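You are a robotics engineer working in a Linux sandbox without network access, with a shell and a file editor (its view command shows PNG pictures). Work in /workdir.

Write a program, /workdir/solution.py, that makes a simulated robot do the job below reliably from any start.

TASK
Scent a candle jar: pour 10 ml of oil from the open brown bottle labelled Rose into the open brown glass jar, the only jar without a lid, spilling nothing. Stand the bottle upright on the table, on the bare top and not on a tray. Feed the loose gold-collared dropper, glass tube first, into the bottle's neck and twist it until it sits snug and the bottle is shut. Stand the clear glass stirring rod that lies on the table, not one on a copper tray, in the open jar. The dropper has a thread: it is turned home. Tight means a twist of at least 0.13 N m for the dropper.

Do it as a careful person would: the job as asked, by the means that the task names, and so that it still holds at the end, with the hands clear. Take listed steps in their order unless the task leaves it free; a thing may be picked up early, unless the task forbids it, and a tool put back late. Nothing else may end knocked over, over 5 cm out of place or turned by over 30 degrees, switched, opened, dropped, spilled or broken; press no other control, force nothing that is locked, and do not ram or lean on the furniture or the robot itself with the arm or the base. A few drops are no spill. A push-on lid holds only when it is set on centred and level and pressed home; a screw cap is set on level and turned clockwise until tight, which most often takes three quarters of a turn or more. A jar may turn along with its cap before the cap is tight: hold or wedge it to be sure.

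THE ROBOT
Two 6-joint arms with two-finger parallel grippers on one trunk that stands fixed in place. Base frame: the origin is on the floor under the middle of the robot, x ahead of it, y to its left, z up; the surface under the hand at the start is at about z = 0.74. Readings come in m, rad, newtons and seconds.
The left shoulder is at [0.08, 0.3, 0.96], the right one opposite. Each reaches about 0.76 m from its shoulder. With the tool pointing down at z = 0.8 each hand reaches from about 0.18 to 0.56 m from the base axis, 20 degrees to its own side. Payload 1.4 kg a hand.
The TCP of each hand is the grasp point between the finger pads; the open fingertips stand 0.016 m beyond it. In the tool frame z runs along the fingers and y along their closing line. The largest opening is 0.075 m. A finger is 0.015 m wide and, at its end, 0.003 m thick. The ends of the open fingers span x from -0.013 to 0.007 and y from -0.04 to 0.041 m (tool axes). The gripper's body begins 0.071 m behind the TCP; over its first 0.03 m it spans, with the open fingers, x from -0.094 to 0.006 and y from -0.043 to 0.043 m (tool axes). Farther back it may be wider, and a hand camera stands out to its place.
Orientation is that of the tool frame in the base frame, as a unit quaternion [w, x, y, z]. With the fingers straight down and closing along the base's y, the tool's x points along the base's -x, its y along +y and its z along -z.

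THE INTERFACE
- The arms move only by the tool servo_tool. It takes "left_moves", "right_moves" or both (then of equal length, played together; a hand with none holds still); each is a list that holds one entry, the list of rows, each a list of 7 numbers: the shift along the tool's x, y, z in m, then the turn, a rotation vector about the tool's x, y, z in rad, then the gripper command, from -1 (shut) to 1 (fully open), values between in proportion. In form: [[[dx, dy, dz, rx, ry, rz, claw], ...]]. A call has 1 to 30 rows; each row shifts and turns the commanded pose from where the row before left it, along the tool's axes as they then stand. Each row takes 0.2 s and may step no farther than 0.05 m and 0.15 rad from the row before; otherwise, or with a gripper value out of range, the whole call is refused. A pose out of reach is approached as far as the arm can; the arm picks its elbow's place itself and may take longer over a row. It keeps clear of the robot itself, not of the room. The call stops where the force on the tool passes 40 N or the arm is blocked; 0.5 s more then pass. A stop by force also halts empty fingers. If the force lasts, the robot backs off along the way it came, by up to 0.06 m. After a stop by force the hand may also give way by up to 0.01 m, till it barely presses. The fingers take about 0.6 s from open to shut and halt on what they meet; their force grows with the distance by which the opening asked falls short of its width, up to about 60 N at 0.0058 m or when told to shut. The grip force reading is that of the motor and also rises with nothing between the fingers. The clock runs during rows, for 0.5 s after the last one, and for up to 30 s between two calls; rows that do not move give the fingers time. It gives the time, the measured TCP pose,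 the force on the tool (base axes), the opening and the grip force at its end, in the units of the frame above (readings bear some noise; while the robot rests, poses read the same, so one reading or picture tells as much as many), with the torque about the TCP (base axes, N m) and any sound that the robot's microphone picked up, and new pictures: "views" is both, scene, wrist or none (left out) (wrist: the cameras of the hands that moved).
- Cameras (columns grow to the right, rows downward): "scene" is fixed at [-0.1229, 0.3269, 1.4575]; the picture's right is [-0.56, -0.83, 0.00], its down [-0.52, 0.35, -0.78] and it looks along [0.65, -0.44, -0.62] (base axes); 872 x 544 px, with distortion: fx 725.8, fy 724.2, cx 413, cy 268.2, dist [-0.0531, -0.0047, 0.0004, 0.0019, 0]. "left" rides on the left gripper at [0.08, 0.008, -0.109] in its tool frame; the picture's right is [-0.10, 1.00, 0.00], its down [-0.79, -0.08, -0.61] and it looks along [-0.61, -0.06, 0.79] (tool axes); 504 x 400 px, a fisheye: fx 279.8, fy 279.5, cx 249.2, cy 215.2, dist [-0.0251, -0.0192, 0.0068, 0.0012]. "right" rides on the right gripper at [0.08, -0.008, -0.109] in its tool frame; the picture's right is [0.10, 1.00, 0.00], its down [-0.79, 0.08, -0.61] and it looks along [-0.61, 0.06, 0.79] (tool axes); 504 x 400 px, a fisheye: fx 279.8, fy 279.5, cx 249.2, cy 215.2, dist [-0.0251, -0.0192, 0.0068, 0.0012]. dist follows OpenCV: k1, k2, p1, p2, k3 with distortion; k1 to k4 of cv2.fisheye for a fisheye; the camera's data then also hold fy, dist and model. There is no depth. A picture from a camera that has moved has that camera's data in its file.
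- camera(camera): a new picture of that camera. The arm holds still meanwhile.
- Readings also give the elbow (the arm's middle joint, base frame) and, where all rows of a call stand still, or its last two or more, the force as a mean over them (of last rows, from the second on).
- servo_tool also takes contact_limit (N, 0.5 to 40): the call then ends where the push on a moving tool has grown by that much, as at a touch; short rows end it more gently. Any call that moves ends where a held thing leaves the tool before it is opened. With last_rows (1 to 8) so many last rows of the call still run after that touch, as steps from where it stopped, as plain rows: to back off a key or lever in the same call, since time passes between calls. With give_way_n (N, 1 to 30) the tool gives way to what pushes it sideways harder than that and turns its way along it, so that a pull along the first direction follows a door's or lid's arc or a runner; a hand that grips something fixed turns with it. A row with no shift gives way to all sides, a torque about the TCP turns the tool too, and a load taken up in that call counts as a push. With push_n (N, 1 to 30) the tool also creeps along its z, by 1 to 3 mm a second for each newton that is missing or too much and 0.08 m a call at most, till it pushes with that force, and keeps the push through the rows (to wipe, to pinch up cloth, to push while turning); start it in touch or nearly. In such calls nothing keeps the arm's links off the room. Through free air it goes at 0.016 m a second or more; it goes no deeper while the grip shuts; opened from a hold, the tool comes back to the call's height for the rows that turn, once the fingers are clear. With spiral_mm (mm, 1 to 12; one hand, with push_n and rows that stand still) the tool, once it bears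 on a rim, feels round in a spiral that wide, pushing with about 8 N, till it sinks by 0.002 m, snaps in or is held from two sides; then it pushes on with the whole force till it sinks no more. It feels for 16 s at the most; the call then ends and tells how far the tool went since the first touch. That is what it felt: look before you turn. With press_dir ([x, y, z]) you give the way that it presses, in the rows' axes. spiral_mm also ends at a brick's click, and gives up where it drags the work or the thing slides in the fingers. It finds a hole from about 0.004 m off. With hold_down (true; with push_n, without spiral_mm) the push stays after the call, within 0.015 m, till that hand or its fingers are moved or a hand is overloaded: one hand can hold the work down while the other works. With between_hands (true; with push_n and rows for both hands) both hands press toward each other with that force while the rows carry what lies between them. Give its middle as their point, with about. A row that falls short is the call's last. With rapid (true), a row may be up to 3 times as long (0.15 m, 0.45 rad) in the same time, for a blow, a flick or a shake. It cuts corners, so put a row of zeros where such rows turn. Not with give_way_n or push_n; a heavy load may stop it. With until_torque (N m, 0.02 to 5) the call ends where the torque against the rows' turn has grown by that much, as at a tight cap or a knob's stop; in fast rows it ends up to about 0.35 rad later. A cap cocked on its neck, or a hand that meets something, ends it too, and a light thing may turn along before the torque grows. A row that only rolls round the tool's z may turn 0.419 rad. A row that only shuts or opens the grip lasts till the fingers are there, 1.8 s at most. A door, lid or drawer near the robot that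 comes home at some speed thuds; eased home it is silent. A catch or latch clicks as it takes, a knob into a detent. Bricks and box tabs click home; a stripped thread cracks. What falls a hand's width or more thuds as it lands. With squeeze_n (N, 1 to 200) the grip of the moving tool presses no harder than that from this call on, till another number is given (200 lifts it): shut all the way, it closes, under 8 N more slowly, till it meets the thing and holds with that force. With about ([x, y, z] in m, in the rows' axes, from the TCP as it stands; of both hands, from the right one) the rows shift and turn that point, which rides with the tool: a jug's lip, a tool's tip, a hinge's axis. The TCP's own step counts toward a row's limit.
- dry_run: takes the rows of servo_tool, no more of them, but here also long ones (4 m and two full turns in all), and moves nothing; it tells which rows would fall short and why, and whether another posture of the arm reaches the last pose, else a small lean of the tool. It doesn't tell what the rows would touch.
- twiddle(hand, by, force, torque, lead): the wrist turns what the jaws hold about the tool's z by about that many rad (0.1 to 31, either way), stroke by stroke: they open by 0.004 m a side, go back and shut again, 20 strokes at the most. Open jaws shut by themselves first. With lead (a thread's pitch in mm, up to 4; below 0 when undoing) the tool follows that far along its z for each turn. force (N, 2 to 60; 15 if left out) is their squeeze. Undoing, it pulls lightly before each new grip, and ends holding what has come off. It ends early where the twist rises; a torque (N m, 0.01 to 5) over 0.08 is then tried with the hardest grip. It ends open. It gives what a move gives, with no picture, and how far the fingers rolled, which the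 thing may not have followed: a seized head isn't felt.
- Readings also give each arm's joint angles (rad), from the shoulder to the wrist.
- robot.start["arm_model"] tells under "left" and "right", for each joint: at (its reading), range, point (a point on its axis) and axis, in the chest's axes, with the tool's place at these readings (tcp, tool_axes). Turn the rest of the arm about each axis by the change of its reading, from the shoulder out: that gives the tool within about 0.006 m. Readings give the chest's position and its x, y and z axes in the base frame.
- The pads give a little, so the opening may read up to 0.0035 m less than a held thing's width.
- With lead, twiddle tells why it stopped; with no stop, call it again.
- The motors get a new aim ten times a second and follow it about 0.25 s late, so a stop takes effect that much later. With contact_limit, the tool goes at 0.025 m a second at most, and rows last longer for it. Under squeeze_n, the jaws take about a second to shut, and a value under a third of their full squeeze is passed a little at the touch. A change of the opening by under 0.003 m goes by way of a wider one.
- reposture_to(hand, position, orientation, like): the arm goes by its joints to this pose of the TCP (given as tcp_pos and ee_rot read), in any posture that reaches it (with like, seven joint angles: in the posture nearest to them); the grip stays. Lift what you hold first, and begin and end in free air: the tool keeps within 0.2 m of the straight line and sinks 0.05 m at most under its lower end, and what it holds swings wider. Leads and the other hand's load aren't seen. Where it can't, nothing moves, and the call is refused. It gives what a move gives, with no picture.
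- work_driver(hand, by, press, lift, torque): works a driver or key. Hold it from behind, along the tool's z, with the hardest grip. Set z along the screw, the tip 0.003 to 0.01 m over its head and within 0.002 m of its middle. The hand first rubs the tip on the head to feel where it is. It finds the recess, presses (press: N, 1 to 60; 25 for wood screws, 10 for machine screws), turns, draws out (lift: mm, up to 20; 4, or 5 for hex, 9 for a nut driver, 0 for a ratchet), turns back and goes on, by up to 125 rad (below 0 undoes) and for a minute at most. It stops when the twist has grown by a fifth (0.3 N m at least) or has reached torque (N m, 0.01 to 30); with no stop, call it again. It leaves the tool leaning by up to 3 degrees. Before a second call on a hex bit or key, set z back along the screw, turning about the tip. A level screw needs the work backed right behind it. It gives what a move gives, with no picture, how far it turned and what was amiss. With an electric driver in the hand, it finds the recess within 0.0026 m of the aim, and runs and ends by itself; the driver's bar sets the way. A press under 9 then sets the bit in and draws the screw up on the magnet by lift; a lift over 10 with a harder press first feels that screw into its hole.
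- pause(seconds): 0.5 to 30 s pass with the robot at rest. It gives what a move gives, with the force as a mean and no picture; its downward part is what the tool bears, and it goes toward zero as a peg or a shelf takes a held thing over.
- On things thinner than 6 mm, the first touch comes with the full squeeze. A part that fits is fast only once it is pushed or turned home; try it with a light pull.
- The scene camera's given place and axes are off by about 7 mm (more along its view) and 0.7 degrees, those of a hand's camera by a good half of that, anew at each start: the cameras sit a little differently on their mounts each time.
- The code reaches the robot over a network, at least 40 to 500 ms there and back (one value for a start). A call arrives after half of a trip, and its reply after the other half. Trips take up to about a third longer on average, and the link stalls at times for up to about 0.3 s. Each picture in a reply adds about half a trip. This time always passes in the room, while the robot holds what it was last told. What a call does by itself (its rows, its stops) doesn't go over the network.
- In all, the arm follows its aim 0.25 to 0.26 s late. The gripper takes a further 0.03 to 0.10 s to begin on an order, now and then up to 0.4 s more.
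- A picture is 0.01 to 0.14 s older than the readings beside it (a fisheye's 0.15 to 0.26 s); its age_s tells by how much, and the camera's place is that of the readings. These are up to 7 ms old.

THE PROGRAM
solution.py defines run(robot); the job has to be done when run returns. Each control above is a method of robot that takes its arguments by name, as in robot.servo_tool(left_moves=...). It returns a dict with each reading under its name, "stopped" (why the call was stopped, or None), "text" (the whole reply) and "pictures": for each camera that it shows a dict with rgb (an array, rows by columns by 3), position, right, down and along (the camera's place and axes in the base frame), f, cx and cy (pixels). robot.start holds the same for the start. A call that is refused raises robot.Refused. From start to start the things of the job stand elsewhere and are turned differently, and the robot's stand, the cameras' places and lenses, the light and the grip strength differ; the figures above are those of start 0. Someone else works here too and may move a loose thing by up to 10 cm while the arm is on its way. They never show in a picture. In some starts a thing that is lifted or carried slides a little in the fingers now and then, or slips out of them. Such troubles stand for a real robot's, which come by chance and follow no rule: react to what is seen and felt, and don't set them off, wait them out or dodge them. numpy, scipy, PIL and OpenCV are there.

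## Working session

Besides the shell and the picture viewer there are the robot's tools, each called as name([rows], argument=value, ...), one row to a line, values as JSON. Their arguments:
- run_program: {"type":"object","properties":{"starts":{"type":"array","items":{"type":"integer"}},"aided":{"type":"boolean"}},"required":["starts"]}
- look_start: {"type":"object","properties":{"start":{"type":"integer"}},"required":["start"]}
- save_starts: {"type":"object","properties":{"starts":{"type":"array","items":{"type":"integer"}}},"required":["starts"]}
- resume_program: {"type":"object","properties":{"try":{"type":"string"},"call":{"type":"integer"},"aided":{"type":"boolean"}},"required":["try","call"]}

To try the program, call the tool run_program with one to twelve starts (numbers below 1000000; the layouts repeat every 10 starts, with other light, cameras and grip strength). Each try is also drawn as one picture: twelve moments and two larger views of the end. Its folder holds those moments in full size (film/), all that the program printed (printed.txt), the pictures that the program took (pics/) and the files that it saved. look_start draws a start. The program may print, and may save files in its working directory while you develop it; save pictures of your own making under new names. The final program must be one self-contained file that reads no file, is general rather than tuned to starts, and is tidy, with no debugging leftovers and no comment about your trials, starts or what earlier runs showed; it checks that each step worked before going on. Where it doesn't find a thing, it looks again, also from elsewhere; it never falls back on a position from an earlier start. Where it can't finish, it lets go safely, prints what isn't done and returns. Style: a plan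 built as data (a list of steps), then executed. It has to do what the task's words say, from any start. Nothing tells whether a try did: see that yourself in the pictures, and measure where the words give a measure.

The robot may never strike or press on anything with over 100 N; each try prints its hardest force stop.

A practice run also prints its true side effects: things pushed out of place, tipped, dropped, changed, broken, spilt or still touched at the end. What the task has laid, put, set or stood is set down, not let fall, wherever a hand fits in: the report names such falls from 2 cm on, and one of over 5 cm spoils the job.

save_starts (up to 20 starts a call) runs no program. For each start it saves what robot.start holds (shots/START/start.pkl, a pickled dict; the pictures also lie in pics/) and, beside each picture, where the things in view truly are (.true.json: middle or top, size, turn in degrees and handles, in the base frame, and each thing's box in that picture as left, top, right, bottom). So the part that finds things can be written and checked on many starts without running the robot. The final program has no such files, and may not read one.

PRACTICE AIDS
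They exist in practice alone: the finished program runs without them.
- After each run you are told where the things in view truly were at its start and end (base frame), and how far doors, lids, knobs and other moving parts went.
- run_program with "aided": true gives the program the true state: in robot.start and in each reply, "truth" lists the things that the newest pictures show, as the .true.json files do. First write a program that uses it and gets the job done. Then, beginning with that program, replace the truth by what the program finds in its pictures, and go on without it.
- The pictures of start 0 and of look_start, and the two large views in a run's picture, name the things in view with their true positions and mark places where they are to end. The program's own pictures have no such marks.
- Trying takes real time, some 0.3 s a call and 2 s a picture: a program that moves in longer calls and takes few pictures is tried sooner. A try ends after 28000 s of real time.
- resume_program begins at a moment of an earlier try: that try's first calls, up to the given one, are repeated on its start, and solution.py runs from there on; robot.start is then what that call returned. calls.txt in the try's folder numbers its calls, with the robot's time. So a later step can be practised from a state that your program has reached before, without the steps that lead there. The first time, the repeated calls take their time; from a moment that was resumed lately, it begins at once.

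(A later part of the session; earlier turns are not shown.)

```bash
cd /workdir/dev; cat motion.py; cat devtools.py x.py e7.py
```

```text
from survey import *  # DEV

WIDE = 0.075
TRUNK = (-9.83, 0.0, 10.0, 0.865)


class Trouble(Exception):
    """A step has not worked."""


def blend(start, end, share):
    rot = start[:3, :3] @ turn(share * turn_vec(start[:3, :3].T @ end[:3, :3]))
    return frame(rot, start[:3, 3] + share * (end[:3, 3] - start[:3, 3]))


def apart(first, second):
    """Distance and angle between two poses."""
    return np.linalg.norm(first[:3, 3] - second[:3, 3]), np.linalg.norm(turn_vec(first[:3, :3].T @ second[:3, :3]))


def line(start, end, step=0.015, swing=0.08):
    distance, angle = apart(start, end)
    count = max(1, int(np.ceil(max(distance / step, angle / swing))))
    return [blend(start, end, (i + 1) / count) for i in range(count)]


def turned(pose, point, vec):
    rot = turn(vec)
    return frame(rot, point - rot @ point) @ pose


def eased(path):
    """The postures after the path's first, spaced so that it begins and ends gently."""
    count = len(path) - 1
    speeds = np.minimum(np.minimum(np.arange(1, count + 3), np.arange(count + 2, 0, -1)), 3)
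    marks = np.cumsum(speeds) / speeds.sum() * count
    return np.transpose([np.interp(marks, np.arange(count + 1), joint) for joint in np.transpose(path)])


def hand_balls(opening):
    """Balls (x, y, z, radius) in the tool frame that cover the gripper and its camera."""
    finger = np.array([[1, 2, 11.5, 5], [0, 4, 2, 6.5], [-9, 3, 1, 6], [-2, 6, -12, 9], [-18, 5, -12, 8], [-4, 10, -30, 12],
                       [-30, 9, -32, 12], [-7, 14, -55, 17], [-35, 14, -54, 17], [-61, 14, -58, 16], [-87, 5, -63, 13],
                       [-87, 21, -63, 13]]) + [0, 500 * opening, 0, 0]
    body = [[x, y, -79, 16] for x in (-8, -44, -81) for y in (-30, 0, 30)]
    rest = [[-44, 0, -108, 33], [-44, 0, -140, 33], [-44, 0, -175, 36], [5, 0, -117, 12], [30, 0, -117, 12],
            [55, 0, -117, 12], [85, 0, -117, 19]]
    return np.vstack([finger, finger * [1, -1, 1, 1], body, rest]) / 1000


class Arm:
    def __init__(self, side, start):
        self.side, self.sign = side, 1 if side == "left" else -1
        self.chain = Chain(start["arm_model"][side], frame(np.array(start["chest axes"]).T, start["chest position"]))
        self.joints, self.play = self.chain.rest, np.zeros(6)
        self.opening, self.holds, self.hold, self.burden = WIDE, None, None, np.zeros((0, 4))
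        self.read(start)
        self.aim = self.joints

    def read(self, reply):
        def get(name):
            return np.array(reply[f"{self.side}_{name}"])

        self.reading = frame(Rotation.from_quat(np.roll(get("ee_rot"), -1)).as_matrix(), get("tcp_pos"))
        self.width, self.force, self.torque = float(get("grip_width")), get("contact_force"), get("wrist_torque")
        self.stance = {"position": get("tcp_pos").tolist(), "orientation": get("ee_rot").tolist(), "like": get("joint angles").tolist()}
        coarse = get("joint angles")[self.chain.live]
        joints = self.chain.solve(self.reading, coarse, self.chain.reported)
        joints = coarse if joints is None else joints
        self.play = np.clip(self.play - (joints - self.joints), -Chain.BACKLASH, Chain.BACKLASH)
        self.joints = joints

    def pose(self):
        return self.chain.actual(self.joints, self.play)[0]

    def aimed_pose(self):
        return self.chain.actual(self.aim)[0]

    def reach(self, pose):
        """The posture for a pose that is farthest from the joints' ends, or None."""
        found = [self.chain.solve(pose, self.chain.rest)]
        if self.chain.margin(found[0]) < 0:
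            found.append(self.chain.solve(pose, self.joints))
        best = max(found, key=self.chain.margin)
        return best if self.chain.margin(best) > 0.01 else None

    def follow(self, poses, joints=None):
        """Postures along a row of poses, or None."""
        path = [self.aim if joints is None else joints]
        for pose in poses:
            path.append(self.chain.solve(pose, path[-1]))
            if self.chain.margin(path[-1]) < 0:
                return None
        return path[1:]

    def balls(self, joints, opening=None, laden=True):
        tool, points, _ = self.chain.actual(joints)
        hand = hand_balls(max(self.opening, self.width) if opening is None else opening)
        hand = np.vstack([hand, self.burden]) if laden else hand
        links = np.vstack([np.linspace(points[1], points[2], 4), np.linspace(points[2], points[3], 5)[1:], points[4]])
        return np.vstack([np.c_[apply(tool, hand[:, :3]), hand[:, 3]], np.c_[links, np.full(len(links), 0.04)]])

    def row(self, joints):
        step = inverse(self.chain.reported(self.aim)[0]) @ self.chain.reported(joints)[0]
        self.aim = joints
        return [float(v) for v in (*step[:3, 3], *turn_vec(step[:3, :3]), np.clip(2 * self.opening / WIDE - 1, -1, 1))]


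def gap(first, second):
    """The least room between two sets of balls."""
    return float((np.linalg.norm(first[:, None, :3] - second[:, :3], axis=-1) - first[:, 3:] - second[:, 3]).min())


def room(balls, posts, floor=TABLE):
    """The least room between balls and the table or upright cylinders (x, y, radius, top) on it."""
    least = (balls[:, 2] - balls[:, 3]).min() - floor
    for x, y, radius, top in posts:
        beside, above = np.hypot(balls[:, 0] - x, balls[:, 1] - y) - radius, balls[:, 2] - top
        least = min(least, (np.hypot(np.maximum(beside, 0), np.maximum(above, 0)) - balls[:, 3]).min())
    return float(least)


class Rig:
    """The robot, moved in true coordinates."""

    def __init__(self, robot):
        self.robot, self.poses, self.posts, self.resting = robot, {}, {}, True
        self.arms = {side: Arm(side, robot.start) for side in SIDES}
        mounts = {side: inverse(arm.reading) @ View(robot.start["pictures"][side]).pose for side, arm in self.arms.items()}
        self.survey = Survey({side: arm.chain for side, arm in self.arms.items()}, mounts)

    def other(self, arm):
        return self.arms["right" if arm.side == "left" else "left"]

    def send(self, control, **arguments):
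        try:
            reply = getattr(self.robot, control)(**arguments)
        except self.robot.Refused as refusal:
            return {"stopped": str(refusal)}
        self.resting = control == "pause"
        for arm in self.arms.values():
            arm.read(reply)
        trace(self, reply)  # LOG
        return reply

    def call(self, control, **arguments):
        """Uses a control. Where that shifts an arm's aim by itself, the aim is set anew to where the arm is."""
        reply, feeling = self.send(control, **arguments), "spiral_mm" in arguments
        stopped = reply["stopped"] or ("it fell short" if "out of reach" in reply["text"] else None)
        for arm in self.arms.values():
            if (stopped or feeling) and f"{arm.side}_moves" in arguments:
                arm.aim = arm.joints
                self.send("reposture_to", hand=arm.side, **arm.stance)
        for arm in self.arms.values():
            if arm.holds and arm.width < 0.003:
                raise Trouble(f"the {self.unload(arm)} has slipped out of the fingers")
        if stopped and not feeling:
            raise Trouble(f"a move was stopped: {stopped}")

    def unload(self, arm):
        name, self.poses[arm.holds] = arm.holds, arm.pose() @ arm.hold
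        arm.holds, arm.burden = None, np.zeros((0, 4))
        return name

    def view(self, picture, camera):
        arm = self.arms.get(camera)
        return self.survey.view(picture, camera, arm.joints, arm.play) if arm else self.survey.view(picture)

    def look(self, camera):
        """A picture taken once the arms have stopped swinging."""
        if not self.resting:
            self.call("pause", seconds=0.6)
        return self.view(self.robot.camera(camera=camera)["pictures"][camera], camera)

    def play(self, paths, **options):
        """Runs the arms together through their rows of postures, which are of one length."""
        fine = {arm: [arm.aim] for arm in paths}
        for postures in zip(*paths.values()):
            spans = [apart(arm.chain.reported(fine[arm][-1])[0], arm.chain.reported(end)[0]) for arm, end in zip(paths, postures)]
            parts = max(1, int(np.ceil(np.max(np.array(spans) / [0.04, 0.13]))))
            for arm, end in zip(paths, postures):
                fine[arm] += list(np.linspace(fine[arm][-1], end, parts + 1)[1:])
        fine = {arm: eased(path) for arm, path in fine.items()}
        for i in range(0, max(map(len, fine.values())), 30):
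            rows = {f"{arm.side}_moves": [[arm.row(joints) for joints in path[i:i + 30]]] for arm, path in fine.items()}
            self.call("servo_tool", **rows, **options)

    def glide(self, arm, *goals, step=0.015, swing=0.08):
        """Moves the tool along straight lines through the goals."""
        starts = [arm.aimed_pose(), *goals]
        path = arm.follow([pose for start, end in zip(starts, goals) for pose in line(start, end, step, swing)])
        if path is None:
            raise Trouble(f"the {arm.side} hand cannot reach along its way")
        self.play({arm: path})

    def settle(self, arm, goal, within=0.001, tries=4):
        """Takes out what the soft joints have left of the way to the goal."""
        for _ in range(tries):
            points = np.vstack([np.zeros(3), arm.burden[:, :3]])
            wanted = arm.chain.solve(goal, arm.joints)
            if wanted is None or np.linalg.norm(apply(goal, points) - apply(arm.pose(), points), axis=1).max() < within:
                break
            aim = arm.aim + 0.8 * (wanted - arm.joints - arm.play)
            self.play({arm: [np.clip(np.clip(aim, wanted - 0.04, wanted + 0.04), arm.chain.low, arm.chain.high)]})

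    def creep(self, arm, goal, within=0.001):
        """Goes slowly to a near goal, keeping the lead that the aim has over the tool."""
        self.glide(arm, goal @ inverse(arm.pose()) @ arm.aimed_pose(), step=0.004, swing=0.04)
        self.settle(arm, goal, within)

    def grip(self, arm, opening, **options):
        arm.opening = opening
        self.play({arm: [arm.aim]}, **options)
        return arm.width

    def clearance(self, arm, joints, opening=None, laden=True, ignore=(), floor=TABLE):
        balls, other = arm.balls(joints, opening, laden), self.other(arm)
        posts = [post for name, posts in self.posts.items() if name not in ignore for post in posts]
        least = room(balls, [TRUNK, *posts], floor)
        return least if other.side in ignore else min(least, gap(balls, other.balls(other.joints)) - 0.01)

    def route(self, arm, goal):
        """Postures that lead clear of everything to the goal posture, or None."""
        def raised(joints, height):
            pose = arm.chain.actual(joints)[0]
            for lift in (height, height / 2):
                found = arm.chain.solve(shifted(pose, lift * UP), joints)
                if found is not None:
                    return np.clip(found, arm.chain.low + 0.02, arm.chain.high - 0.02)
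            return joints

        need = min(0.025, self.clearance(arm, arm.aim) - 0.002, self.clearance(arm, goal) - 0.002)
        detours = [[], [raised((arm.aim + goal) / 2, 0.06)]] + [[raised(arm.aim, h), raised(goal, h)] for h in (0.06, 0.12, 0.2)]
        detours += [[raised(arm.aim, h), raised(arm.chain.rest, 0.1), raised(goal, h)] for h in (0.0, 0.1)]
        for detour in detours:
            stops, path = [arm.aim, *detour, goal], []
            for start, end in zip(stops, stops[1:]):
                path += list(np.linspace(start, end, 2 + int(np.max(abs(end - start) / [0.06, 0.08, 0.1, 0.1, 0.1, 0.11])))[1:])
            if all(self.clearance(arm, joints) > need for joints in path):
                return path
        return None

    def travel(self, arm, goal):
        """Goes to a pose or a posture by any clear way."""
        joints = arm.reach(goal) if np.ndim(goal) == 2 else goal
        path = None if joints is None else self.route(arm, joints)
        if path is None:
            raise Trouble(f"the {arm.side} hand finds no clear way")
        self.play({arm: path})
from job import *  # DEV
import pickle
np.set_printoptions(precision=4, suppress=True, linewidth=200)
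class Proxy:
    def __init__(self, robot, n=0):
        self._r, self.n, self.start, self.Refused = robot, n, robot.start, robot.Refused
        self.truth = {}; self._t(robot.start)
    def _t(self, r):
        for t in r.get("truth") or []: self.truth[t["name"]] = t
    def __getattr__(self, name):
        def f(**kw):
            self.n += 1
            r = getattr(self._r, name)(**kw); self._t(r)
            if r.get("stopped"): log("   stopped", r["stopped"][:150])
            x = [l for l in r["text"].split("\n") if not l.startswith(("left_", "right_", "chest", "time_s", "stops so far", "stopped in", "taken", "left joints", "right joints"))]
            if [l for l in x if not l.startswith("stopped")] and name != "dry_run": log("   note", str(x)[:260])
            return r
        return f
class _P(pickle.Pickler):
    def persistent_id(self, o):
        if isinstance(o, Proxy): return "robot"
        if isinstance(o, type) and globals().get(o.__name__) is o and o is not Rotation: return o.__name__
def dump(o, name):
    with open(name, "wb") as f: _P(f).dump(o)
def load(name, robot=None, space=None):
    class U(pickle.Unpickler):
        def persistent_load(self, k): return robot if k == "robot" else (space or globals())[k]
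    return U(open(name, "rb")).load()
def checkpoint(rig, o, name):
    S = rig.survey; keep = S.plans, S.views, S.pairs
    if name != "survey": S.views, S.pairs = [], []
    S.plans = []; log("CHECKPOINT", name); dump((rig.robot.n, o), name + ".ck"); S.plans, S.views, S.pairs = keep
def resume(robot, name):
    p = Proxy(robot); p.n, o = load(name, p); return o
SHOTS = []
def shot(rig, cam, tag, tie=False):
    v = rig.look(cam, tie); SHOTS.append((tag, v, dict(rig.robot.truth), {s: a.pose() for s, a in rig.arms.items()})); return v
ROBOT = []
MOVES = []
def fmt(a):
    if isinstance(a, Arm): return a.side
    if isinstance(a, np.ndarray): return np.array2string(a[:3, 2:].T if a.shape == (4, 4) else a, precision=1 if np.max(abs(a)) > 1.5 else 3).replace("\n", "")
    if isinstance(a, (tuple, list)): return "(" + " ".join(map(fmt, a)) + ")"
    return "%.4g" % a if isinstance(a, (float, np.floating)) else str(a)
def log(*a):
    print(f"[{ROBOT[-1].n if ROBOT else 0}/{len(SHOTS) - 1}]", *map(fmt, a), file=LOG, flush=True)
def keep(J, v):
    import copy
    v = copy.copy(v); v.colour = v.free = None
    SHOTS.append(["", v, dict(J.rig.robot.truth), {"width": J.rig.arms[v.side].width, "poses": dict(J.poses), "hold": {s: (a.holds, a.hold, a.pose()) for s, a in J.rig.arms.items()}}])
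def true_gap(J):
    t = J.rig.robot.truth
    if "dropper" not in t: return []
    d, b = t["dropper"], t["dropper bottle"]
    return "TRUE", 1000 * (np.array(d["centre"]) - b["centre"]) + [0, 0, 66], d.get("tilt"), d.get("yaw"), "B", b.get("tilt"), b.get("yaw")
def mark(tag, **extra):
    SHOTS[-1][0] = tag; SHOTS[-1][3].update(extra)
_pinit = Proxy.__init__
def _pinit2(self, *a): _pinit(self, *a); ROBOT.append(self)
Proxy.__init__ = _pinit2
def trace(self, r):
    MOVES.append({s: (a.aim, a.joints, a.force, a.torque, a.width, a.opening, r[s + "_gripper_force"], r["time_s"], ROBOT[-1].n, a.pose()) for s, a in self.arms.items()})
_run = run
def run(robot):
  global LOG
  LOG = open("log.txt", "w")
  try: main(robot)
  except Exception as e:
    import traceback; traceback.print_exc(file=LOG); print('EXC', repr(e))
  finally:
    dump(SHOTS, "shots.pkl"); dump(MOVES, "moves.pkl"); LOG.close()
def main(robot):
    _run(Proxy(robot))
```

```bash
cd /workdir/dev; cat vision.py
```

```text
from motion import *  # DEV

FOOT = TABLE + 0.0015
TRAY_RIM = TABLE + 0.016
FARTHEST = 0.65
BORE = 0.0138
JAR_FLOOR = 0.005


def sample(image, pixels):
    """The image's values at the pixels; zero outside it."""
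    flat = np.asarray(pixels, np.float32).reshape(-1, 2)
    rows = np.resize(flat, (len(flat) // 1024 + 1, 1024, 2))
    values = cv2.remap(image, rows, None, cv2.INTER_LINEAR)
    return values.reshape(-1, *image.shape[2:])[:len(flat)].reshape(*np.shape(pixels)[:-1], *image.shape[2:])


def cover(view, bodies, grow=0):
    """Marks the pixels that convex bodies, each given by its corners, take up."""
    mask = np.zeros(view.rgb.shape[:2], np.uint8)
    for corners in bodies:
        pixels = np.clip(view.project(corners), -2000, 2000)
        cv2.fillConvexPoly(mask, cv2.convexHull(np.round(pixels * 16).astype(np.int32)), 1, shift=4)
    return cv2.dilate(mask, np.ones((2 * grow + 1, 2 * grow + 1))) > 0


def hand_bodies(opening):
    """Convex pieces of the gripper in the tool frame, as its own camera sees them."""
    tip = [[0.005, 0, 0.016], [0.005, 0.0045, 0.016]]
    waist = [[0.006, 0, -0.02], [0.006, 0.0145, -0.02]]
    root = [[0.006, 0.0255, -0.045], [0.006, 0.028, -0.062], [0.006, 0.02, -0.075], [0.006, 0, -0.075]]
    back = [[-0.055, 0, -0.06], [-0.013, 0, 0.008]]
    finger = [np.array(corners) + [0, opening / 2, 0] for corners in (tip + waist + back, waist + root + back)]
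    body = [[0.006, y, z] for y in (-0.045, 0, 0.045) for z in (-0.0705, -0.11)]
    return [*finger, *(corners * [1, -1, 1] for corners in finger), np.array(body)]


def ramp(value, low, high):
    return np.clip((value - low) / (high - low), 0, 1)


def develop(view, opening=None):
    """Adds to a view which of its pixels see past the hand, and its colours as shares of the table's."""
    view.free = np.ones(view.rgb.shape[:2], bool)
    if view.side:
        pixels = np.dstack(np.indices(view.free.shape)[::-1])
        view.free = np.linalg.norm(pixels - view.centre, axis=-1) < 0.99 * view.focal[0]
        view.free &= ~cover(view, [apply(view.tool, body) for body in hand_bodies(opening)], 2)
        if view.pose[0, 3] < 0.2 and view.pose[2, 3] > TRUNK[3]:
            view.free &= view.on_level(pixels, TRUNK[3])[..., 0] > TRUNK[0] + TRUNK[2] + 0.005
    colours = view.rgb[::4, ::4][view.free[::4, ::4]].astype(np.float32)
    light = colours[colours.sum(1) > np.percentile(colours.sum(1), 40)]
    view.colour = (view.rgb / np.median(light, axis=0)).astype(np.float32)
    return view


def gold(view):
    red, green, blue = cv2.GaussianBlur(view.colour, (0, 0), 1.2).transpose(2, 0, 1) + 0.02
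    return ramp(green / blue, 1.25, 1.6) * ramp(red / green, 1.6, 1.45) * ramp(red / green, 1.05, 1.15) * ramp(green, 0.25, 0.35)


class Solid:
    """A body of revolution about its z axis; the profile lists (height, radius) from its foot up."""

    def __init__(self, profile):
        self.profile = np.array(profile, float)
        self.radius, self.height = self.profile[:, 1].max(), self.profile[-1, 0]

    def rings(self, pose, count=24):
        around = np.array([heading(angle) for angle in np.linspace(0, 2 * np.pi, count, endpoint=False)])
        return apply(pose, self.profile[:, None, 1:] * around + self.profile[:, None, :1] * UP)

    def mask(self, view, pose, grow=0):
        rings = self.rings(pose)
        steps = np.concatenate([np.linspace(low, high, 4) for low, high in zip(rings, rings[1:])])
        return cover(view, np.concatenate([steps[:-1], steps[1:]], 1), grow)

    def outline(self, view, pose, spacing=0.0015):
        """Points of the silhouette in the solid's frame, their pixels, and the outward ways in the picture."""
        eye = apply(inverse(pose), view.pose[:3, 3])
        away, facing = np.hypot(*eye[:2]), bearing(eye)
        corners = np.vstack([self.profile[0] * [1, 0], self.profile, self.profile[-1] * [1, 0]])
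        faces = unit(np.diff(corners, axis=0))
        lit = ((corners[1:, 1] * faces[:, 0] + (eye[2] - corners[1:, 0]) * faces[:, 1]) / (away * faces[:, 0] + 1e-9))
        lit = np.arccos(np.clip(lit, -1, 1))
        knots = np.c_[np.repeat(self.profile, 2, 0), np.repeat(lit, 2)[1:-1]]
        runs = []
        for start, end in zip(knots, knots[1:]):
            count = int(round(np.linalg.norm((end - start) * [1, 1, start[1]]) / spacing))
            runs += [start + np.outer([(i + 0.5) / count, (i + 0.51) / count], end - start) for i in range(count)]
        if not runs:
            return np.zeros((0, 3)), np.zeros((0, 2)), np.zeros((0, 2))
        height, radius, angle = np.concatenate([runs, np.array(runs)[:, ::-1] * [1, 1, -1]]).transpose(2, 0, 1)
        points = np.dstack([radius * np.cos(facing + angle), radius * np.sin(facing + angle), height])
        pixels, ahead = view.project(apply(pose, points)).transpose(1, 0, 2)
        outward = unit(ahead - pixels)[:, ::-1] * [-1, 1]
        clear = (view.free & ~self.mask(view, pose)).astype(np.float32)
        keep = (sample(clear, pixels + 2.5 * outward) > 0.9) & (sample(view.free.astype(np.float32), pixels - 2 * outward) > 0.9)
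        if view.pose[2, 3] < TABLE + 0.09 and pose[2, 2] > 0.9:
            keep &= apply(pose, points[:, 0])[:, 2] > TRAY_RIM
        return points[keep, 0], pixels[keep], outward[keep]

    def balls(self, pose):
        heights = np.linspace(self.profile[0, 0] + 0.004, self.height - 0.004, 10)
        return np.c_[apply(pose, heights[:, None] * UP), np.interp(heights, *self.profile.T)]


JAR = Solid([(0, 0.033), (0.004, 0.036), (0.069, 0.036), (0.073, 0.0335), (0.0855, 0.0335)])
BOTTLE = Solid([(0, 0.015), (0.002, 0.0165), (0.0615, 0.0165), (0.0665, 0.0138), (0.0697, 0.009), (0.0715, 0.0097),
                (0.074, 0.0094), (0.0747, 0.0082), (0.0895, 0.0082)])
COLLAR = Solid([(-0.0093, 0.0103), (0.0085, 0.0103), (0.0093, 0.0095)])
TUBE = Solid([(-0.0735, 0.0012), (-0.06, 0.0033), (-0.014, 0.0033)])
DROPPER = Solid([*TUBE.profile, (-0.0094, 0.0033), *COLLAR.profile, (0.012, 0.0056), (0.028, 0.0056), (0.0315, 0.003)])
ROD = Solid([(-0.062, 0.002), (-0.059, 0.004), (0.059, 0.004), (0.062, 0.002)])


def darkness(view):
    red, green, blue = cv2.GaussianBlur(view.colour, (0, 0), 1.2).transpose(2, 0, 1) + 0.02
    return ramp(red + green, 0.85, 0.45) * (0.4 + 0.6 * ramp(2 * red / (green + blue), 1.05, 1.25))


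def grid(middle, reach, pitch):
    xs, ys = (np.arange(centre - span, centre + span, pitch) for centre, span in zip(middle[:2], np.broadcast_to(reach, 2)))
    return np.stack(np.meshgrid(xs, ys, middle[2], indexing="ij"), -1).reshape(-1, 3)


def find_standing(solid, views, middle, reach, taken):
    """The likeliest poses of a standing dark solid, each with a score from 0 to 1."""
    spots, heights = grid(middle, reach, 0.005), np.linspace(0.1, 0.92, 8) * solid.height
    radii = np.interp(heights, *solid.profile.T)
    inner = np.vstack([np.c_[heights, share * radii] for share in (-0.65, 0, 0.65)])
    outer = np.vstack([np.c_[heights, sign * (radii + 0.005)] for sign in (-1, 1)])
    sums, counts = np.zeros((2, len(spots))), np.zeros((2, len(spots)))
    for view in views:
        free = np.logical_and.reduce([view.free] + [~other.mask(view, pose, 2) for other, pose in taken])
        layers = np.dstack([darkness(view) * free, free]).astype(np.float32)
        sight = spots - view.pose[:3, 3]
        across, weight = unit(cross(UP, sight)), np.minimum(1, 0.3 / np.linalg.norm(sight, axis=1))
        for k, marks in enumerate((inner, outer)):
            points = spots[:, None] + marks[:, :1] * UP + marks[:, 1:] * across[:, None]
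            if k:
                past = spots + (solid.height + 0.004) * UP + (solid.profile[-1, 1] + 0.004) * cross(across, UP)
                points = np.concatenate([points, np.repeat(past[:, None], 4, 1)], 1)
            dark, seen = sample(layers, view.project(points)).mean(1).T
            sums[k] += weight * dark
            counts[k] += weight * seen
    score = (sums[0] / (counts[0] + 1e-3) - sums[1] / (counts[1] + 1e-3)) * ramp(counts.min(0), 0, 0.5 * len(views) ** 0.5)
    for _ in range(6):
        best = spots[score.argmax()]
        yield frame(None, best), float(score.max())
        score[np.linalg.norm(spots - best, axis=1) < 0.009] = 0


def dark_edge(view):
    return view.colour.mean(-1)


def fit(parts, views, pose, spread, reaches=(8, 5, 3, 3)):
    """Moves a body onto the edges of its parts, each a solid and a picture that is lower inside it than outside.

    Gives the pose and the share of the outline that lies on edges."""
    spread, change, agreed = np.asarray(spread), np.zeros(6), 0.0
    layers = [(solid, view, cv2.GaussianBlur(layer(view), (0, 0), 0.7)) for solid, layer in parts for view in views]

    def placed(change):
        return frame(turn(change[:3] * spread[:3]) @ pose[:3, :3], pose[:3, 3] + change[3:] * spread[3:])

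    def misses(change):
        return np.concatenate([np.sum((view.project(apply(placed(change), points)) - edges) * outward, 1)
                               for view, points, edges, outward in marks])

    for reach in reaches:
        marks, total, offsets = [], 0, np.arange(-reach - 1, reach + 1.01, 0.25)
        for solid, view, layer in layers:
            points, pixels, outward = solid.outline(view, placed(change))
            if len(points):
                values = sample(layer, pixels[:, None] + offsets[:, None] * outward[:, None])
                rise = values[:, 8:] - values[:, :-8]
                best = (rise * np.exp(-0.5 * (offsets[4:-4] / reach) ** 2)).argmax(1)
                good = (rise.max(1) > 0.03) & (best > 0) & (best < rise.shape[1] - 1)
                marks.append((view, points[good], (pixels + offsets[4 + best, None] * outward)[good], outward[good]))
                total += len(points)
        if total < 15:
            return pose, 0.0
        for _ in range(3):
            weight = 0.7 / np.sqrt(1 + (misses(change) / (0.25 * reach)) ** 2)
            change = least_squares(lambda change: np.r_[misses(change) * weight, change], change, max_nfev=3).x
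        agreed = np.sum(abs(misses(change)) < 1.2) / total
    return placed(change), float(agreed)


STANDING = [0.1 * DEG, 0.1 * DEG, 0, 0.01, 0.01, 0.001]
NEARBY = [0, 0, 0, 0.002, 0.002, 0.002]
HELD = [3 * DEG] * 3 + [0.004] * 3
LYING = [4 * DEG, 4 * DEG, 10 * DEG, 0.01, 0.01, 0.001]


def along(point, axis):
    """A pose at the point whose z runs along the axis."""
    x = unit(cross(UP if abs(unit(axis)[2]) < 0.9 else [0, 1, 0], axis))
    return frame(np.column_stack([x, cross(unit(axis), x), unit(axis)]), point)


def blueness(view):
    red, green, blue = view.colour.transpose(2, 0, 1)
    return blue - (red + green) / 2


def tube_edge(view):
    """The yellowish tube shows less blue than a light ground, and lighter than a dark one."""
    light = view.colour.mean(-1)
    ground = cv2.morphologyEx(light, cv2.MORPH_OPEN, np.ones((1, 21)))
    return view.colour[..., 2] + 2 * blueness(view) - 3 * (light - ground) * ramp(ground, 0.35, 0.25)


def pooled(views, layer, points):
    """A layer's mean over the views that see each point, and how many do."""
    seen = sum(sample(np.dstack([layer(view) * view.free, view.free]).astype(np.float32), view.project(points)) for view in views)
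    return seen[..., 0] / (seen[..., 1] + 1e-3), seen[..., 1]


def find_dropper(solid, views, middle, reach, taken):
    """The lying dropper's likeliest pose, by its gold collar and the yellowish tube, with a score from 0 to 1."""
    spots = grid(middle, reach, 0.004)
    patch = 0.005 * np.array([heading(angle) for angle in np.arange(0, 360, 45) * DEG])
    golden = pooled(views, gold, spots[:, None] + patch)[0].mean(1) - pooled(views, gold, spots[:, None] + 4.5 * patch)[0].mean(1)
    ways = np.array([heading(angle) for angle in np.arange(0, 360, 2) * DEG])
    steps, best = np.arange(0.016, 0.062, 0.003)[:, None], (np.eye(4), 0.0)
    for _ in range(5):
        near = np.linalg.norm(spots - spots[golden.argmax()], axis=1) < 0.025
        strength = golden.max()
        if strength < 0.15:
            break
        centre = spots[near & (golden > 0.7 * strength)].mean(0)
        golden[near] = 0
        lines = np.array([centre + steps * ways[:, None] + side * cross(UP, ways)[:, None] for side in (0, -0.007, 0.007)])
        values, seen = pooled(views, lambda view: cv2.GaussianBlur(tube_edge(view), (0, 0), 1), lines)
        seen = seen.min(0) > 0.5
        tube = (ramp(values[1:].min(0) - values[0], 0, 0.2) * seen).sum(1) / np.maximum(seen.sum(1), 10)
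        if min(1, 2 * strength) * tube.max() > best[1]:
            best = along(centre, -ways[tube.argmax()]), float(min(1, 2 * strength) * tube.max())
    yield best


def find_rod(solid, views, middle, reach, taken):
    """The lying rod's likeliest pose, by two faint edges with calm table beside them, with a score from 0 to 1."""
    size = int(2000 * reach)
    points = np.dstack([*((np.indices((size, size))[::-1] - size / 2) / 1000), np.zeros((size, size))]) + middle
    maps, weights = np.zeros((size, size, 3), np.float32), np.zeros((size, size, 1), np.float32)
    for view in views:
        light = cv2.GaussianBlur(view.colour.mean(-1), (0, 0), 0.6)
        free = np.logical_and.reduce([view.free] + [~other.mask(view, pose, 3) for other, pose in taken])
        flat = sample(np.dstack([np.log(light + 0.05), free]).astype(np.float32), view.project(points))
        distance = np.linalg.norm(points - view.pose[:3, 3], axis=-1)
        weight = (cv2.erode(flat[..., 1], np.ones((7, 7))) * ramp(distance, 0.42, 0.22) * (points[..., 0] < FARTHEST))[..., None]
        light = cv2.GaussianBlur(flat[..., 0], (0, 0), 1)
        slope = np.dstack(np.gradient(light)[::-1])
        ground = cv2.morphologyEx(cv2.morphologyEx(light, cv2.MORPH_OPEN, np.ones((6, 6))), cv2.MORPH_CLOSE, np.ones((17, 17)))
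        harsh = np.maximum(ramp(ground - light, 0.17, 0.3), ramp(light, -0.5, -0.8))
        maps += weight * np.dstack([slope / np.maximum(np.linalg.norm(slope, axis=-1, keepdims=True), 0.012), harsh])
        weights += weight
    maps, best = maps / np.maximum(weights, 0.3), (np.eye(4), 0.0)
    harsh = cv2.dilate(maps[..., 2], np.ones((7, 7)))
    harsh -= 0.15 * ramp(weights[..., 0], 0.3, 0)
    busy = cv2.blur(ramp(np.linalg.norm(maps[..., :2], axis=-1), 0.5, 1), (7, 7))
    for degrees in np.arange(0, 180, 1.5):
        warp, way = cv2.getRotationMatrix2D((size / 2, size / 2), degrees, 1), heading(degrees * DEG)
        layers = np.dstack([maps[..., :2] @ cross(UP, way)[:2].astype(np.float32), harsh, busy])
        rise, dark, stir = cv2.split(cv2.blur(cv2.warpAffine(layers, warp, (size, size)), (119, 1)))
        score = np.minimum(np.roll(rise, -4, 0), -np.roll(rise, 4, 0)) - dark - 0.4 * (np.roll(stir, 13, 0) + np.roll(stir, -13, 0))
        _, top, _, cell = cv2.minMaxLoc(score)
        if top > best[1]:
            offset = (cv2.invertAffineTransform(warp) @ [*cell, 1] - size / 2) / 1000
            best = along(np.r_[offset, 0] + middle, way), top
    yield best


def rod_edge(view):
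    return 2 * cv2.morphologyEx(cv2.GaussianBlur(view.colour.mean(-1), (0, 0), 0.6), cv2.MORPH_OPEN, np.ones((5, 5)))


Kind = namedtuple("Kind", "solid parts search rest spread least sure width")
KINDS = {
    "jar": Kind(JAR, [(JAR, dark_edge)], find_standing, FOOT, STANDING, 0.4, 0.5, 0.072),
    "bottle": Kind(BOTTLE, [(BOTTLE, dark_edge)], find_standing, FOOT, STANDING, 0.3, 0.35, 0.031),
    "dropper": Kind(DROPPER, [(COLLAR, blueness), (TUBE, tube_edge)], find_dropper, TABLE + 0.0103, LYING, 0.3, 0.4, 0.0195),
    "rod": Kind(ROD, [(ROD, rod_edge)], find_rod, TABLE + 0.004, LYING, 0.2, 0.3, 0.0065),
}


def bare_room(views, points):
    """For a square grid of points on the table, how far each is from anything but bare table top."""
    def marked(view):
        colour = cv2.GaussianBlur(view.colour, (0, 0), 1.5)
        light = colour.mean(-1)
        rough = cv2.morphologyEx(np.log(light + 0.05), cv2.MORPH_GRADIENT, np.ones((3, 3)))
        return (np.ptp(colour, axis=-1) > 0.2 * light) | (light < 0.5) | (rough > 0.12)

    share, seen = pooled(views, marked, points)
    pitch = np.linalg.norm(points[0, 1] - points[0, 0])
    return pitch * cv2.distanceTransform(((share < 0.5) & (seen > 0.5)).astype(np.uint8), cv2.DIST_L2, 5)


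def label_bearing(views, pose):
    """Which way the standing bottle's white label faces."""
    ways = np.array([heading(angle) for angle in np.arange(0, 360, 10) * DEG])
    points = pose[:3, 3] + BOTTLE.radius * ways + np.linspace(0.022, 0.04, 7)[:, None, None] * UP
    votes = np.zeros(len(ways))
    for view in views:
        white = sample(((ramp(view.colour.mean(-1), 0.25, 0.5) - 0.4) * view.free).astype(np.float32), view.project(points))
        votes += white.mean(0) * ramp(ways @ unit(view.pose[:3, 3] - pose[:3, 3]), 0.15, 0.4)
    return 10 * DEG * ((ways @ ways.T > np.cos(75 * DEG)) @ votes).argmax()


def collar_height(view, bottle):
    """How high above the bottle's foot the middle of the gold collar is; None where none shows."""
    heights, toward = np.arange(0.06, 0.125, 0.0005), bearing(view.pose[:3, 3] - bottle[:3, 3])
    around = COLLAR.radius * np.array([heading(toward + angle * DEG) for angle in range(-50, 51, 10)])
    golden = sample(gold(view), view.project(bottle[:3, 3] + around[:, None] + heights[:, None] * UP)).mean(0)
    golden = np.convolve(ramp(golden, 0.1, 0.4), np.hanning(45) ** 0.5, "same")
    return float(heights[golden.argmax()]) if golden.max() > 12 else None


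def oil_level(view, bottle, low, high):
    """The height in the upright bottle below which it is greyer than above; None where no such edge shows."""
    heights, away = np.arange(low, high, 0.0002), bearing(-apply(inverse(bottle), view.pose[:3, 3]))
    rim = BORE * np.array([heading(away + angle * DEG) for angle in range(-56, 57, 2)])
    points = rim + heights[:, None, None, None] * UP + np.linspace(-0.002, 0.002, 8)[:, None, None] * UP
    red, green, blue = np.sqrt(view.colour).transpose(2, 0, 1)
    clear = cv2.erode((cv2.blur(view.colour[..., 2], (3, 3)) < 0.3).astype(np.uint8), np.ones((5, 5)))
    layers = np.dstack([green + 0.4 * blue - 0.65 * red, clear])
    grey, clear = sample(layers, view.project(apply(bottle, points))).transpose(3, 0, 1, 2)
    steps, clear = grey[:, :4].mean(1) - grey[:, 4:].mean(1), clear.min(1)
    edges = (steps * clear).sum(1) / np.maximum(clear.sum(1), 15)
    log("level", 1000 * heights[edges.argmax()], edges.max())  # LOG
    return float(heights[edges.argmax()]) if edges.max() > 0.02 else None


def rod_in_jar(views, jar):
    """How much lighter than the dark glass beside it the likeliest rod that leans in the jar is, in all views."""
    ways = np.array([heading(angle) for angle in np.arange(0, 360, 6) * DEG])
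    feet = grid(JAR_FLOOR * UP, 0.029, 0.004)
    feet = feet[np.linalg.norm(feet[:, :2], axis=1) < 0.03][:, None, None]
    tops = (0.028 * ways + JAR.height * UP)[:, None]
    points, contrasts = jar[:3, 3] + feet + np.linspace(0.25, 0.95, 15)[:, None] * (tops - feet), []
    for view in views:
        light = cv2.GaussianBlur(np.sqrt(view.colour.mean(-1)), (0, 0), 1) * view.free
        beside = 0.0065 * unit(cross(tops - feet, points - view.pose[:3, 3]))
        middle, *sides = (sample(light, view.project(points + side * beside)) for side in (0, -1, 1))
        contrasts.append(np.clip(middle - np.maximum(*sides), -0.03, 0.05).mean(-1))
    return float(np.mean(contrasts, 0).max())
```

```bash
cd /workdir/runs/024_start11; ls; cat printed.txt | cut -c1-400; cut -c1-220 log.txt | grep -v "  guess" | head -150
```

```text
calls.txt
feed.ck
film
film.png
log.txt
moves.pkl
pics
pour.ck
printed.txt
seat.ck
shots.pkl
solution.py
stand_bottle.ck
steady_bottle.ck
survey.ck
take_bottle.ck
While trying to feed the dropper into the bottle and twist it tight: the fingers have missed the dropper.
While trying to feed the dropper into the bottle and twist it tight: the fingers have missed the dropper.
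While trying to feed the dropper into the bottle and twist it tight: the fingers have missed the dropper.
While trying to feed the dropper into the bottle and twist it tight: the fingers have missed the dropper.
While trying to feed the dropper into the bottle and twist it tight: the fingers have missed the dropper.
While trying to feed the dropper into the bottle and twist it tight: the fingers have missed the dropper.
Not done: feed the dropper into the bottle and twist it tight; stand the rod in the jar; clear the hands.
[47/-1] locate jar [[-0.     0.001  1.   ] [ 0.545  0.201  0.742]] 0.7526
[47/-1] locate bottle [[ 0.001 -0.     1.   ] [ 0.463  0.198  0.742]] 0.6743
[47/-1] locate dropper [[-1.    -0.023  0.012] [ 0.328  0.164  0.751]] 0.8741
[47/-1] locate rod [[ 0.529  0.848  0.001] [ 0.379 -0.057  0.744]] 1
[47/-1] CHECKPOINT survey
[53/1] locate jar [[-0.     0.     1.   ] [ 0.544  0.201  0.742]] 0.8091
[53/1] locate bottle [[0.    0.    1.   ] [0.462 0.198 0.742]] 0.7383
[53/1] choose grasp the bottle 0.8255 -0.8727
[56/2] confirm bottle [ 0.602 -0.666 -0.168] 0.8387
[60/3] confirm bottle [-0.619  0.045  0.131] 0.9023
[61/3] picked bottle 0.031 [31.6  0.1 28.8] [3.3 0.2 0.7]
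[64/4] regard bottle 0.9062 [ 2.3 -0.6 -0.5] [ 0.367  0.548 -0.517]
[64/4] CHECKPOINT take_bottle
[64/4] choose tip the bottle over the jar 0.9098 (-0.8989 -0.6981)
[69/5] regard bottle 0.8923 [2.1 0.  1.6] [ 1.2 -0.2 -1.6]
[69/5] level 35.8 0.04777
[69/5] confirm jar [ 0.864 -0.884 -0.683] 0.8581
[69/5] poured 0 of 20.52
[72/6] regard bottle 0.8605 [0.649 0.111 0.756] [-0.213  0.254  0.282]
[72/6] dry 0.01335 0.6029
[77/6] tilt 91.51 91.76
[84/7] regard bottle 0.9008 [1.  0.  2.1] [ 1.5 -0.4 -2. ]
[84/7] level 25 0.05991
[84/7] confirm jar [ 0.026 -0.342 -0.224] 0.8699
[84/7] poured 6.461 of 20.52
[87/8] regard bottle 0.8346 [0.4 0.2 2.1] [ 0.487  0.139 -0.58 ]
[87/8] dry 0.01185 0.7286
[92/8] tilt 93.62 94.03
[97/9] regard bottle 0.855 [-0.941 -0.227 -0.225] [ 1.021 -0.046 -1.169]
[97/9] level 23.6 0.04379
[97/9] confirm jar [ 0.047 -0.253 -0.163] 0.8535
[97/9] poured 7.299 of 20.52
[100/10] regard bottle 0.8321 [ 1.6  0.1 -0.7] [-1.9  0.1  2.2]
[100/10] dry 0.01251 0.6949
[105/10] tilt 95.49 95.53
[110/11] regard bottle 0.8333 [-0.929 -0.061  0.204] [ 1.3 -0.1 -1.6]
[110/11] level 22 0.04419
[110/11] confirm jar [-0.019  0.267 -0.207] 0.8725
[110/11] poured 8.256 of 20.52
[113/12] regard bottle 0.8496 [ 0.501 -0.185  0.968] [-0.053  0.161  0.061]
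[113/12] dry 0.01114 0.7119
[118/12] tilt 96.3 96.33
[123/13] regard bottle 0.8626 [-1.025 -0.168 -0.277] [ 0.95  -0.067 -1.067]
[123/13] level 17.8 0.03909
[123/13] confirm jar [ 0.224 -0.196 -0.1  ] 0.8535
[123/13] poured 10.77 of 20.52
[123/13] CHECKPOINT pour
[123/13] choose stand the bottle on bare table 0.7854 ([0.37 0.26 0.74] -1.001)
[127/14] regard bottle 0.9466 [-0.565 -0.473  0.459] [ 0.517  0.144 -0.557]
[138/15] confirm bottle [ 0.773 -0.484  0.137] 0.875
[138/15] CHECKPOINT stand_bottle
[138/15] CHECKPOINT stand_bottle
[145/17] locate dropper [[-1.    -0.002 -0.018] [ 0.329  0.165  0.75 ]] 0.8942
[145/17] choose grasp the dropper 1 (left -1 0)
[149/18] confirm dropper [-0.729 -0.975 -0.213] 0.8718
[156/19] confirm dropper [ 0.367 -0.171 -0.298] 0.8544
[157/19] picked dropper 0.0202 [0.3 0.  6.5] [-0.334  0.408 -1.3  ]
[158/19] choose lay the dropper down 0.8613 [[-0.581  0.814 -0.   ] [ 0.3    0.05   0.75 ]]
[176/21] locate dropper [[-0.56   0.828 -0.012] [ 0.298  0.048  0.75 ]] 0.9351
[176/21] choose grasp the dropper 0.8413 (right 1 0.3491)
[179/22] confirm dropper [-0.215 -0.017 -0.09 ] 0.8526
[186/23] confirm dropper [ 0.596 -0.194 -0.187] 0.9286
[187/23] picked dropper 0.0192 [0.4 0.1 8.8] [-0.439 -1.214  0.844]
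[194/25] confirm bottle [-0.24   0.462 -0.513] 0.9242
[194/25] regard dropper 0.75 [-1.6 -1.1 -3.5] [-2.1  1.2  4.6]
[194/25] tip [ -0.6  -7.  133.4] TRUE [ -1.  -3. 204.] 6 141 B 0 -94
[206/27] confirm bottle [ 0.276 -0.207  0.269] 0.9377
[206/27] regard dropper 0.6906 [1.9 0.7 0.5] [-0.27   0.157  0.692]
[206/27] tip [-0.7 -1.4 93.1] TRUE [ -1.  -1. 165.] 1 140 B 0 -94
[210/29] confirm bottle [-0.021  0.023  0.127] 0.9338
[210/29] regard dropper 0.6578 [0.317 0.069 0.328] [-0.128  0.222  0.343]
[210/29] tip [ 0.9  0.7 80.6] TRUE [  1.   1. 153.] 0 140 B 0 -94
[213/29] CHECKPOINT feed
[218/29] CHECKPOINT steady_bottle
[223/29]    note ['the right tool went since the first touch: [0.0006, -0.0001, -0.001]']
[224/29] felt 0.08381
[230/30] collar 0.083 [-0.178 -0.901  0.475] TRUE [ 0.  0. 86.] 2 138 B 2 -95
[230/30] CHECKPOINT seat
[237/30] TROUBLE the fingers have missed the dropper
[252/32] locate jar [[-0.     0.     1.   ] [ 0.545  0.201  0.741]] 0.9198
[252/32] locate bottle [[0.    0.001 1.   ] [0.376 0.263 0.742]] 0.721
[252/32] collar 0.0865 [ 0.606 -0.581 -1.126] TRUE [ 0.  0. 85.] 0 137 B 0 -95
[252/32] collar 0.085 [ 0.483  0.191 -0.533] TRUE [ 0.  0. 85.] 0 137 B 0 -95
[253/32] CHECKPOINT stand_bottle
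[253/32] CHECKPOINT feed
[258/32] CHECKPOINT steady_bottle
[261/33] collar 0.0815 [-0.3 -1.2  1.7] TRUE [ 0.  0. 86.] 0 137 B 0 -95
[261/33] CHECKPOINT seat
[268/33] TROUBLE the fingers have missed the dropper
[283/35] locate jar [[-0.     0.     1.   ] [ 0.546  0.202  0.741]] 0.9005
[283/35] locate bottle [[0.    0.    1.   ] [0.378 0.265 0.741]] 0.7107
[283/35] collar 0.0865 [ 0.139 -0.193 -0.943] TRUE [ 0.  0. 85.] 0 137 B 0 -95
[283/35] collar 0.0855 [ 0.693  0.079 -0.465] TRUE [ 0.  0. 85.] 0 137 B 0 -95
[284/35] CHECKPOINT stand_bottle
[284/35] CHECKPOINT feed
[291/35] CHECKPOINT steady_bottle
[294/36] collar 0.0815 [ 0.9 -2.   2.2] TRUE [ 0.  0. 85.] 0 137 B 0 -95
[294/36] CHECKPOINT seat
[301/36] TROUBLE the fingers have missed the dropper
[316/38] locate jar [[-0.    -0.     1.   ] [ 0.544  0.201  0.742]] 0.8243
[316/38] locate bottle [[-0.     0.     1.   ] [ 0.381  0.267  0.742]] 0.7044
[316/38] collar 0.086 [ 0.7 -0.7 -1.6] TRUE [ 0.  0. 85.] 0 138 B 0 -95
[316/38] collar 0.0855 [ 1.151  0.34  -1.133] TRUE [ 0.  0. 85.] 0 138 B 0 -95
[317/38] CHECKPOINT stand_bottle
[317/38] CHECKPOINT feed
[322/38] CHECKPOINT steady_bottle
[325/39] collar 0.0815 [-1.151 -1.016  1.185] TRUE [ 0.  0. 85.] 0 138 B 0 -95
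[325/39] CHECKPOINT seat
[332/39] TROUBLE the fingers have missed the dropper
[347/41] locate jar [[-0.    -0.     1.   ] [ 0.545  0.202  0.741]] 0.8341
[347/41] locate bottle [[0.    0.    1.   ] [0.383 0.27  0.741]] 0.7099
[347/41] collar 0.0865 [ 0.479 -0.421 -1.371] TRUE [ 0.  0. 85.] 0 138 B 0 -95
[347/41] collar 0.0855 [ 0.785  0.148 -0.555] TRUE [ 0.  0. 85.] 0 138 B 0 -95
[348/41] CHECKPOINT stand_bottle
[348/41] CHECKPOINT feed
[353/41] CHECKPOINT steady_bottle
[356/42] collar 0.0815 [-0.5 -1.3  1.8] TRUE [ 0.  0. 86.] 0 138 B 0 -95
[356/42] CHECKPOINT seat
[363/42] TROUBLE the fingers have missed the dropper
[378/44] locate jar [[-0.    -0.     1.   ] [ 0.545  0.201  0.741]] 0.8389
[378/44] locate bottle [[0.    0.    1.   ] [0.385 0.272 0.742]] 0.7163
[378/44] collar 0.0865 [ 0.7 -0.7 -1.5] TRUE [ 0.  0. 85.] 0 138 B 0 -95
[378/44] collar 0.085 [ 0.408  0.187 -0.22 ] TRUE [ 0.  0. 85.] 0 138 B 0 -95
[379/44] CHECKPOINT stand_bottle
[379/44] CHECKPOINT feed
[385/44] CHECKPOINT steady_bottle
[388/45] collar 0.081 [ 0.1 -1.9  1.5] TRUE [ 0.  0. 86.] 0 138 B 0 -95
[388/45] CHECKPOINT seat
[395/45] TROUBLE the fingers have missed the dropper
```

```bash
cd /workdir/runs/024_start19; cut -c1-220 log.txt | grep -v "  guess" | head -70; cat /workdir/dev/a14.py; cat /workdir/dev/sv.py; cat /workdir/dev/mv.py
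```

```text
[47/-1] locate jar [[-0.    -0.     1.   ] [ 0.549  0.1    0.741]] 0.7915
[47/-1] locate bottle [[0.001 0.001 1.   ] [0.466 0.135 0.742]] 0.7337
[47/-1] locate dropper [[-1.     0.007 -0.018] [ 0.333  0.064  0.75 ]] 0.8647
[47/-1] locate rod [[-0.862  0.507  0.005] [ 0.33  -0.019  0.744]] 0.8899
[47/-1] CHECKPOINT survey
[53/1] locate jar [[ 0.    -0.     1.   ] [ 0.549  0.1    0.741]] 0.6806
[53/1] locate bottle [[0.    0.001 1.   ] [0.465 0.134 0.742]] 0.5
[53/1] choose grasp the bottle 1 -1.047
[56/2] confirm bottle [ 0.9 -1.5  0.3] 0.6694
[62/3] confirm bottle [ 0.3   -0.062  0.595] 0.8209
[63/3] picked bottle 0.0312 [31.1 -0.1 29.1] [ 0.931 -0.317 -0.003]
[66/4] regard bottle 0.8762 [ 5.3 -0.8  6.7] [ 2.   0.2 -2.6]
[66/4] CHECKPOINT take_bottle
[66/4] choose tip the bottle over the jar 0.8677 (-1.087 -0.6981)
[72/5] regard bottle 0.54 [11.4  1.4  8.7] [ 1.5 -1.2 -1.8]
[72/5] level 32 0.04944
[72/5] confirm jar [-0.  -1.7 -0.1] 0.7703
[72/5] poured 0 of 18.25
[75/6] regard bottle 0.8344 [2.8 0.5 2.8] [ 0.304  0.567 -0.356]
[75/6] dry 0.007428 0.8358
[80/6] tilt 92.89 93.19
[87/7] regard bottle 0.8679 [-0.8 -0.7  3.3] [ 1.7 -0.2 -1.8]
[87/7] level 25 0.03058
[87/7] confirm jar [0.44  0.104 0.048] 0.8571
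[87/7] poured 4.188 of 18.25
[90/8] regard bottle 0.8438 [ 0.317  0.506 -0.311] [-0.427  0.373  0.448]
[90/8] dry 0.007427 0.7381
[95/8] tilt 96.01 96.29
[100/9] regard bottle 0.8679 [-0.72  -0.427  0.436] [ 0.662 -0.347 -0.692]
[100/9] level 18.2 0.02328
[100/9] confirm jar [-0.174  0.011 -0.168] 0.8189
[100/9] poured 8.256 of 18.25
[103/10] regard bottle 0.8438 [0.514 0.792 0.168] [-0.559  0.227  0.582]
[103/10] dry 0.007792 0.6984
[108/10] tilt 97.08 96.98
[113/11] regard bottle 0.8553 [-0.258 -1.038 -0.004] [ 0.483 -0.155 -0.505]
[113/11] level 16.4 0.03764
[113/11] confirm jar [-0.191 -0.118 -0.112] 0.8438
[113/11] poured 9.333 of 18.25
[116/12] regard bottle 0.8438 [ 0.229  0.736 -0.325] [-0.697  0.234  0.733]
[116/12] dry 0.007819 0.7967
[121/12] tilt 97.18 97.31
[126/13] regard bottle 0.8616 [-0.215 -0.353  0.418] [ 0.613 -0.288 -0.645]
[126/13] level 16 0.03175
[126/13] confirm jar [ 0.503  0.313 -0.123] 0.84
[126/13] poured 9.573 of 18.25
[126/13] CHECKPOINT pour
[126/13] choose stand the bottle on bare table 0.7104 ([0.37 0.24 0.74] -0.453)
[130/14] regard bottle 0.8165 [ 0.876 -0.558 -0.699] [-3.   0.3  3.3]
[140/15] confirm bottle [ 1.163 -0.655 -1.244] 0.7581
[140/15] CHECKPOINT stand_bottle
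[140/15] CHECKPOINT stand_bottle
[147/17] locate dropper [[-0.998  0.018 -0.055] [ 0.334  0.064  0.75 ]] 0.9135
[147/17] choose grasp the dropper 1 (right -1 0)
[150/18] confirm dropper [-1.424  0.022 -0.269] 0.8846
[157/19] confirm dropper [ 1.437 -0.299 -0.236] 0.8481
[158/19] picked dropper 0.0203 [-0.6 -0.   6.8] [0.066 1.045 0.195]
[159/19] choose lay the dropper down 0.7483 [[ 0.873 -0.487 -0.   ] [ 0.3    0.13   0.75 ]]
[177/21] locate dropper [[ 0.878 -0.476  0.047] [ 0.297  0.127  0.749]] 0.8548
[177/21] choose grasp the dropper 0.8228 (right 1 0.3491)
[180/22] confirm dropper [-0.519 -0.156 -0.273] 0.9481
[186/23] confirm dropper [ 0.695 -0.041 -0.087] 0.8571
[187/23] picked dropper 0.0191 [-0.6  0.   8.4] [-0.844  0.403 -0.058]
[194/25] confirm bottle [ 1.8 -2.7 -0.6] 0.8304
[194/25] regard dropper 0.7736 [ 2.2  0.5 -2.9] [-2.5  0.7  5.7]
[194/25] tip [ -2.9 -11.4 112.2] TRUE [  1.  -6. 183.] 7 -179 B 0 -62
[207/27] confirm bottle [-0.014  0.793  0.568] 0.8583
[207/27] regard dropper 0.7669 [-1.043 -0.128 -0.46 ] [ 0.098 -0.025 -0.259]
[207/27] tip [ 1.7 -1.8 94.7] TRUE [  3.  -2. 166.] 0 -179 B 0 -62
[220/29] confirm bottle [-0.505  0.446  0.101] 0.8257
from vt import *
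for s in sys.argv[1:]:
    r=f'/workdir/runs/{s.replace("_","_start")}'; S=load(r+'/shots.pkl',space=globals())
    for k,(tag,v,t,e) in enumerate(S):
        h=e['hold']['left']
        if h[0]=='bottle' and v.side=='left':
            P=h[2]@h[1]; tilt=np.arccos(P[2,2])/DEG
            if tilt>40:
                b,j=t['dropper bottle'],t['candle jar']
                print(s,k,'tilt %.1f'%tilt,'lip-jar',np.round(1000*(apply(P,0.0895*UP)-e['poses']['jar'][:3,3])),'mid',np.round(1000*(apply(P,0.045*UP)-e['poses']['jar'][:3,3]-0.043*UP)),'true',np.round(1000*(np.array(b['centre'])-j['centre'])),b.get('tilt'))
"""sv.py RUN:k[:name] ...  -> crops of shots with outlines"""
from vt import *
C={}; ims=[]
size=int(os.environ.get('S',330))
for a in sys.argv[1:]:
    r,ks,*nm=a.split(':'); r=glob.glob(f'/workdir/runs/{r.replace("_","_start")}')[0]
    if r not in C: C[r]=load(r+'/shots.pkl',space=globals())
    for k in ks.split(','):
        tag,v,t,e=C[r][int(k)]; develop(v,e['width'])
        if not nm: ims.append(lab(v.rgb[::-1,::-1],k)); continue
        n=nm[0].rstrip('!'); p=e['poses'][n]
        for h in e['hold'].values():
            if h[0]==n: p=h[2]@h[1]
        if nm[0][-1]=='!': v.free[:]=False
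        ims.append(lab(crop(v,[(KINDS[n].solid,p)],size),k))
sheet(ims,int(os.environ.get('C',min(len(ims),5))))
from vt import *
r=glob.glob(f'/workdir/runs/{sys.argv[1].replace("_","_start")}')[0]
M=load(r+'/moves.pkl',space=globals()); a,b=int(sys.argv[2]),int(sys.argv[3])
np.set_printoptions(precision=2)
for m in M:
    for s in sys.argv[4:]:
        x=m[s]
        if a<=x[8]<=b: print(x[8],s[0],'aim',np.round(1000*x[0]).astype(int),'err',np.round(1000*(x[1]-x[0])).astype(int),'F',np.round(x[2]),'w %.4f'%x[4],'p',np.round(x[9][:3,3]*1000))
```

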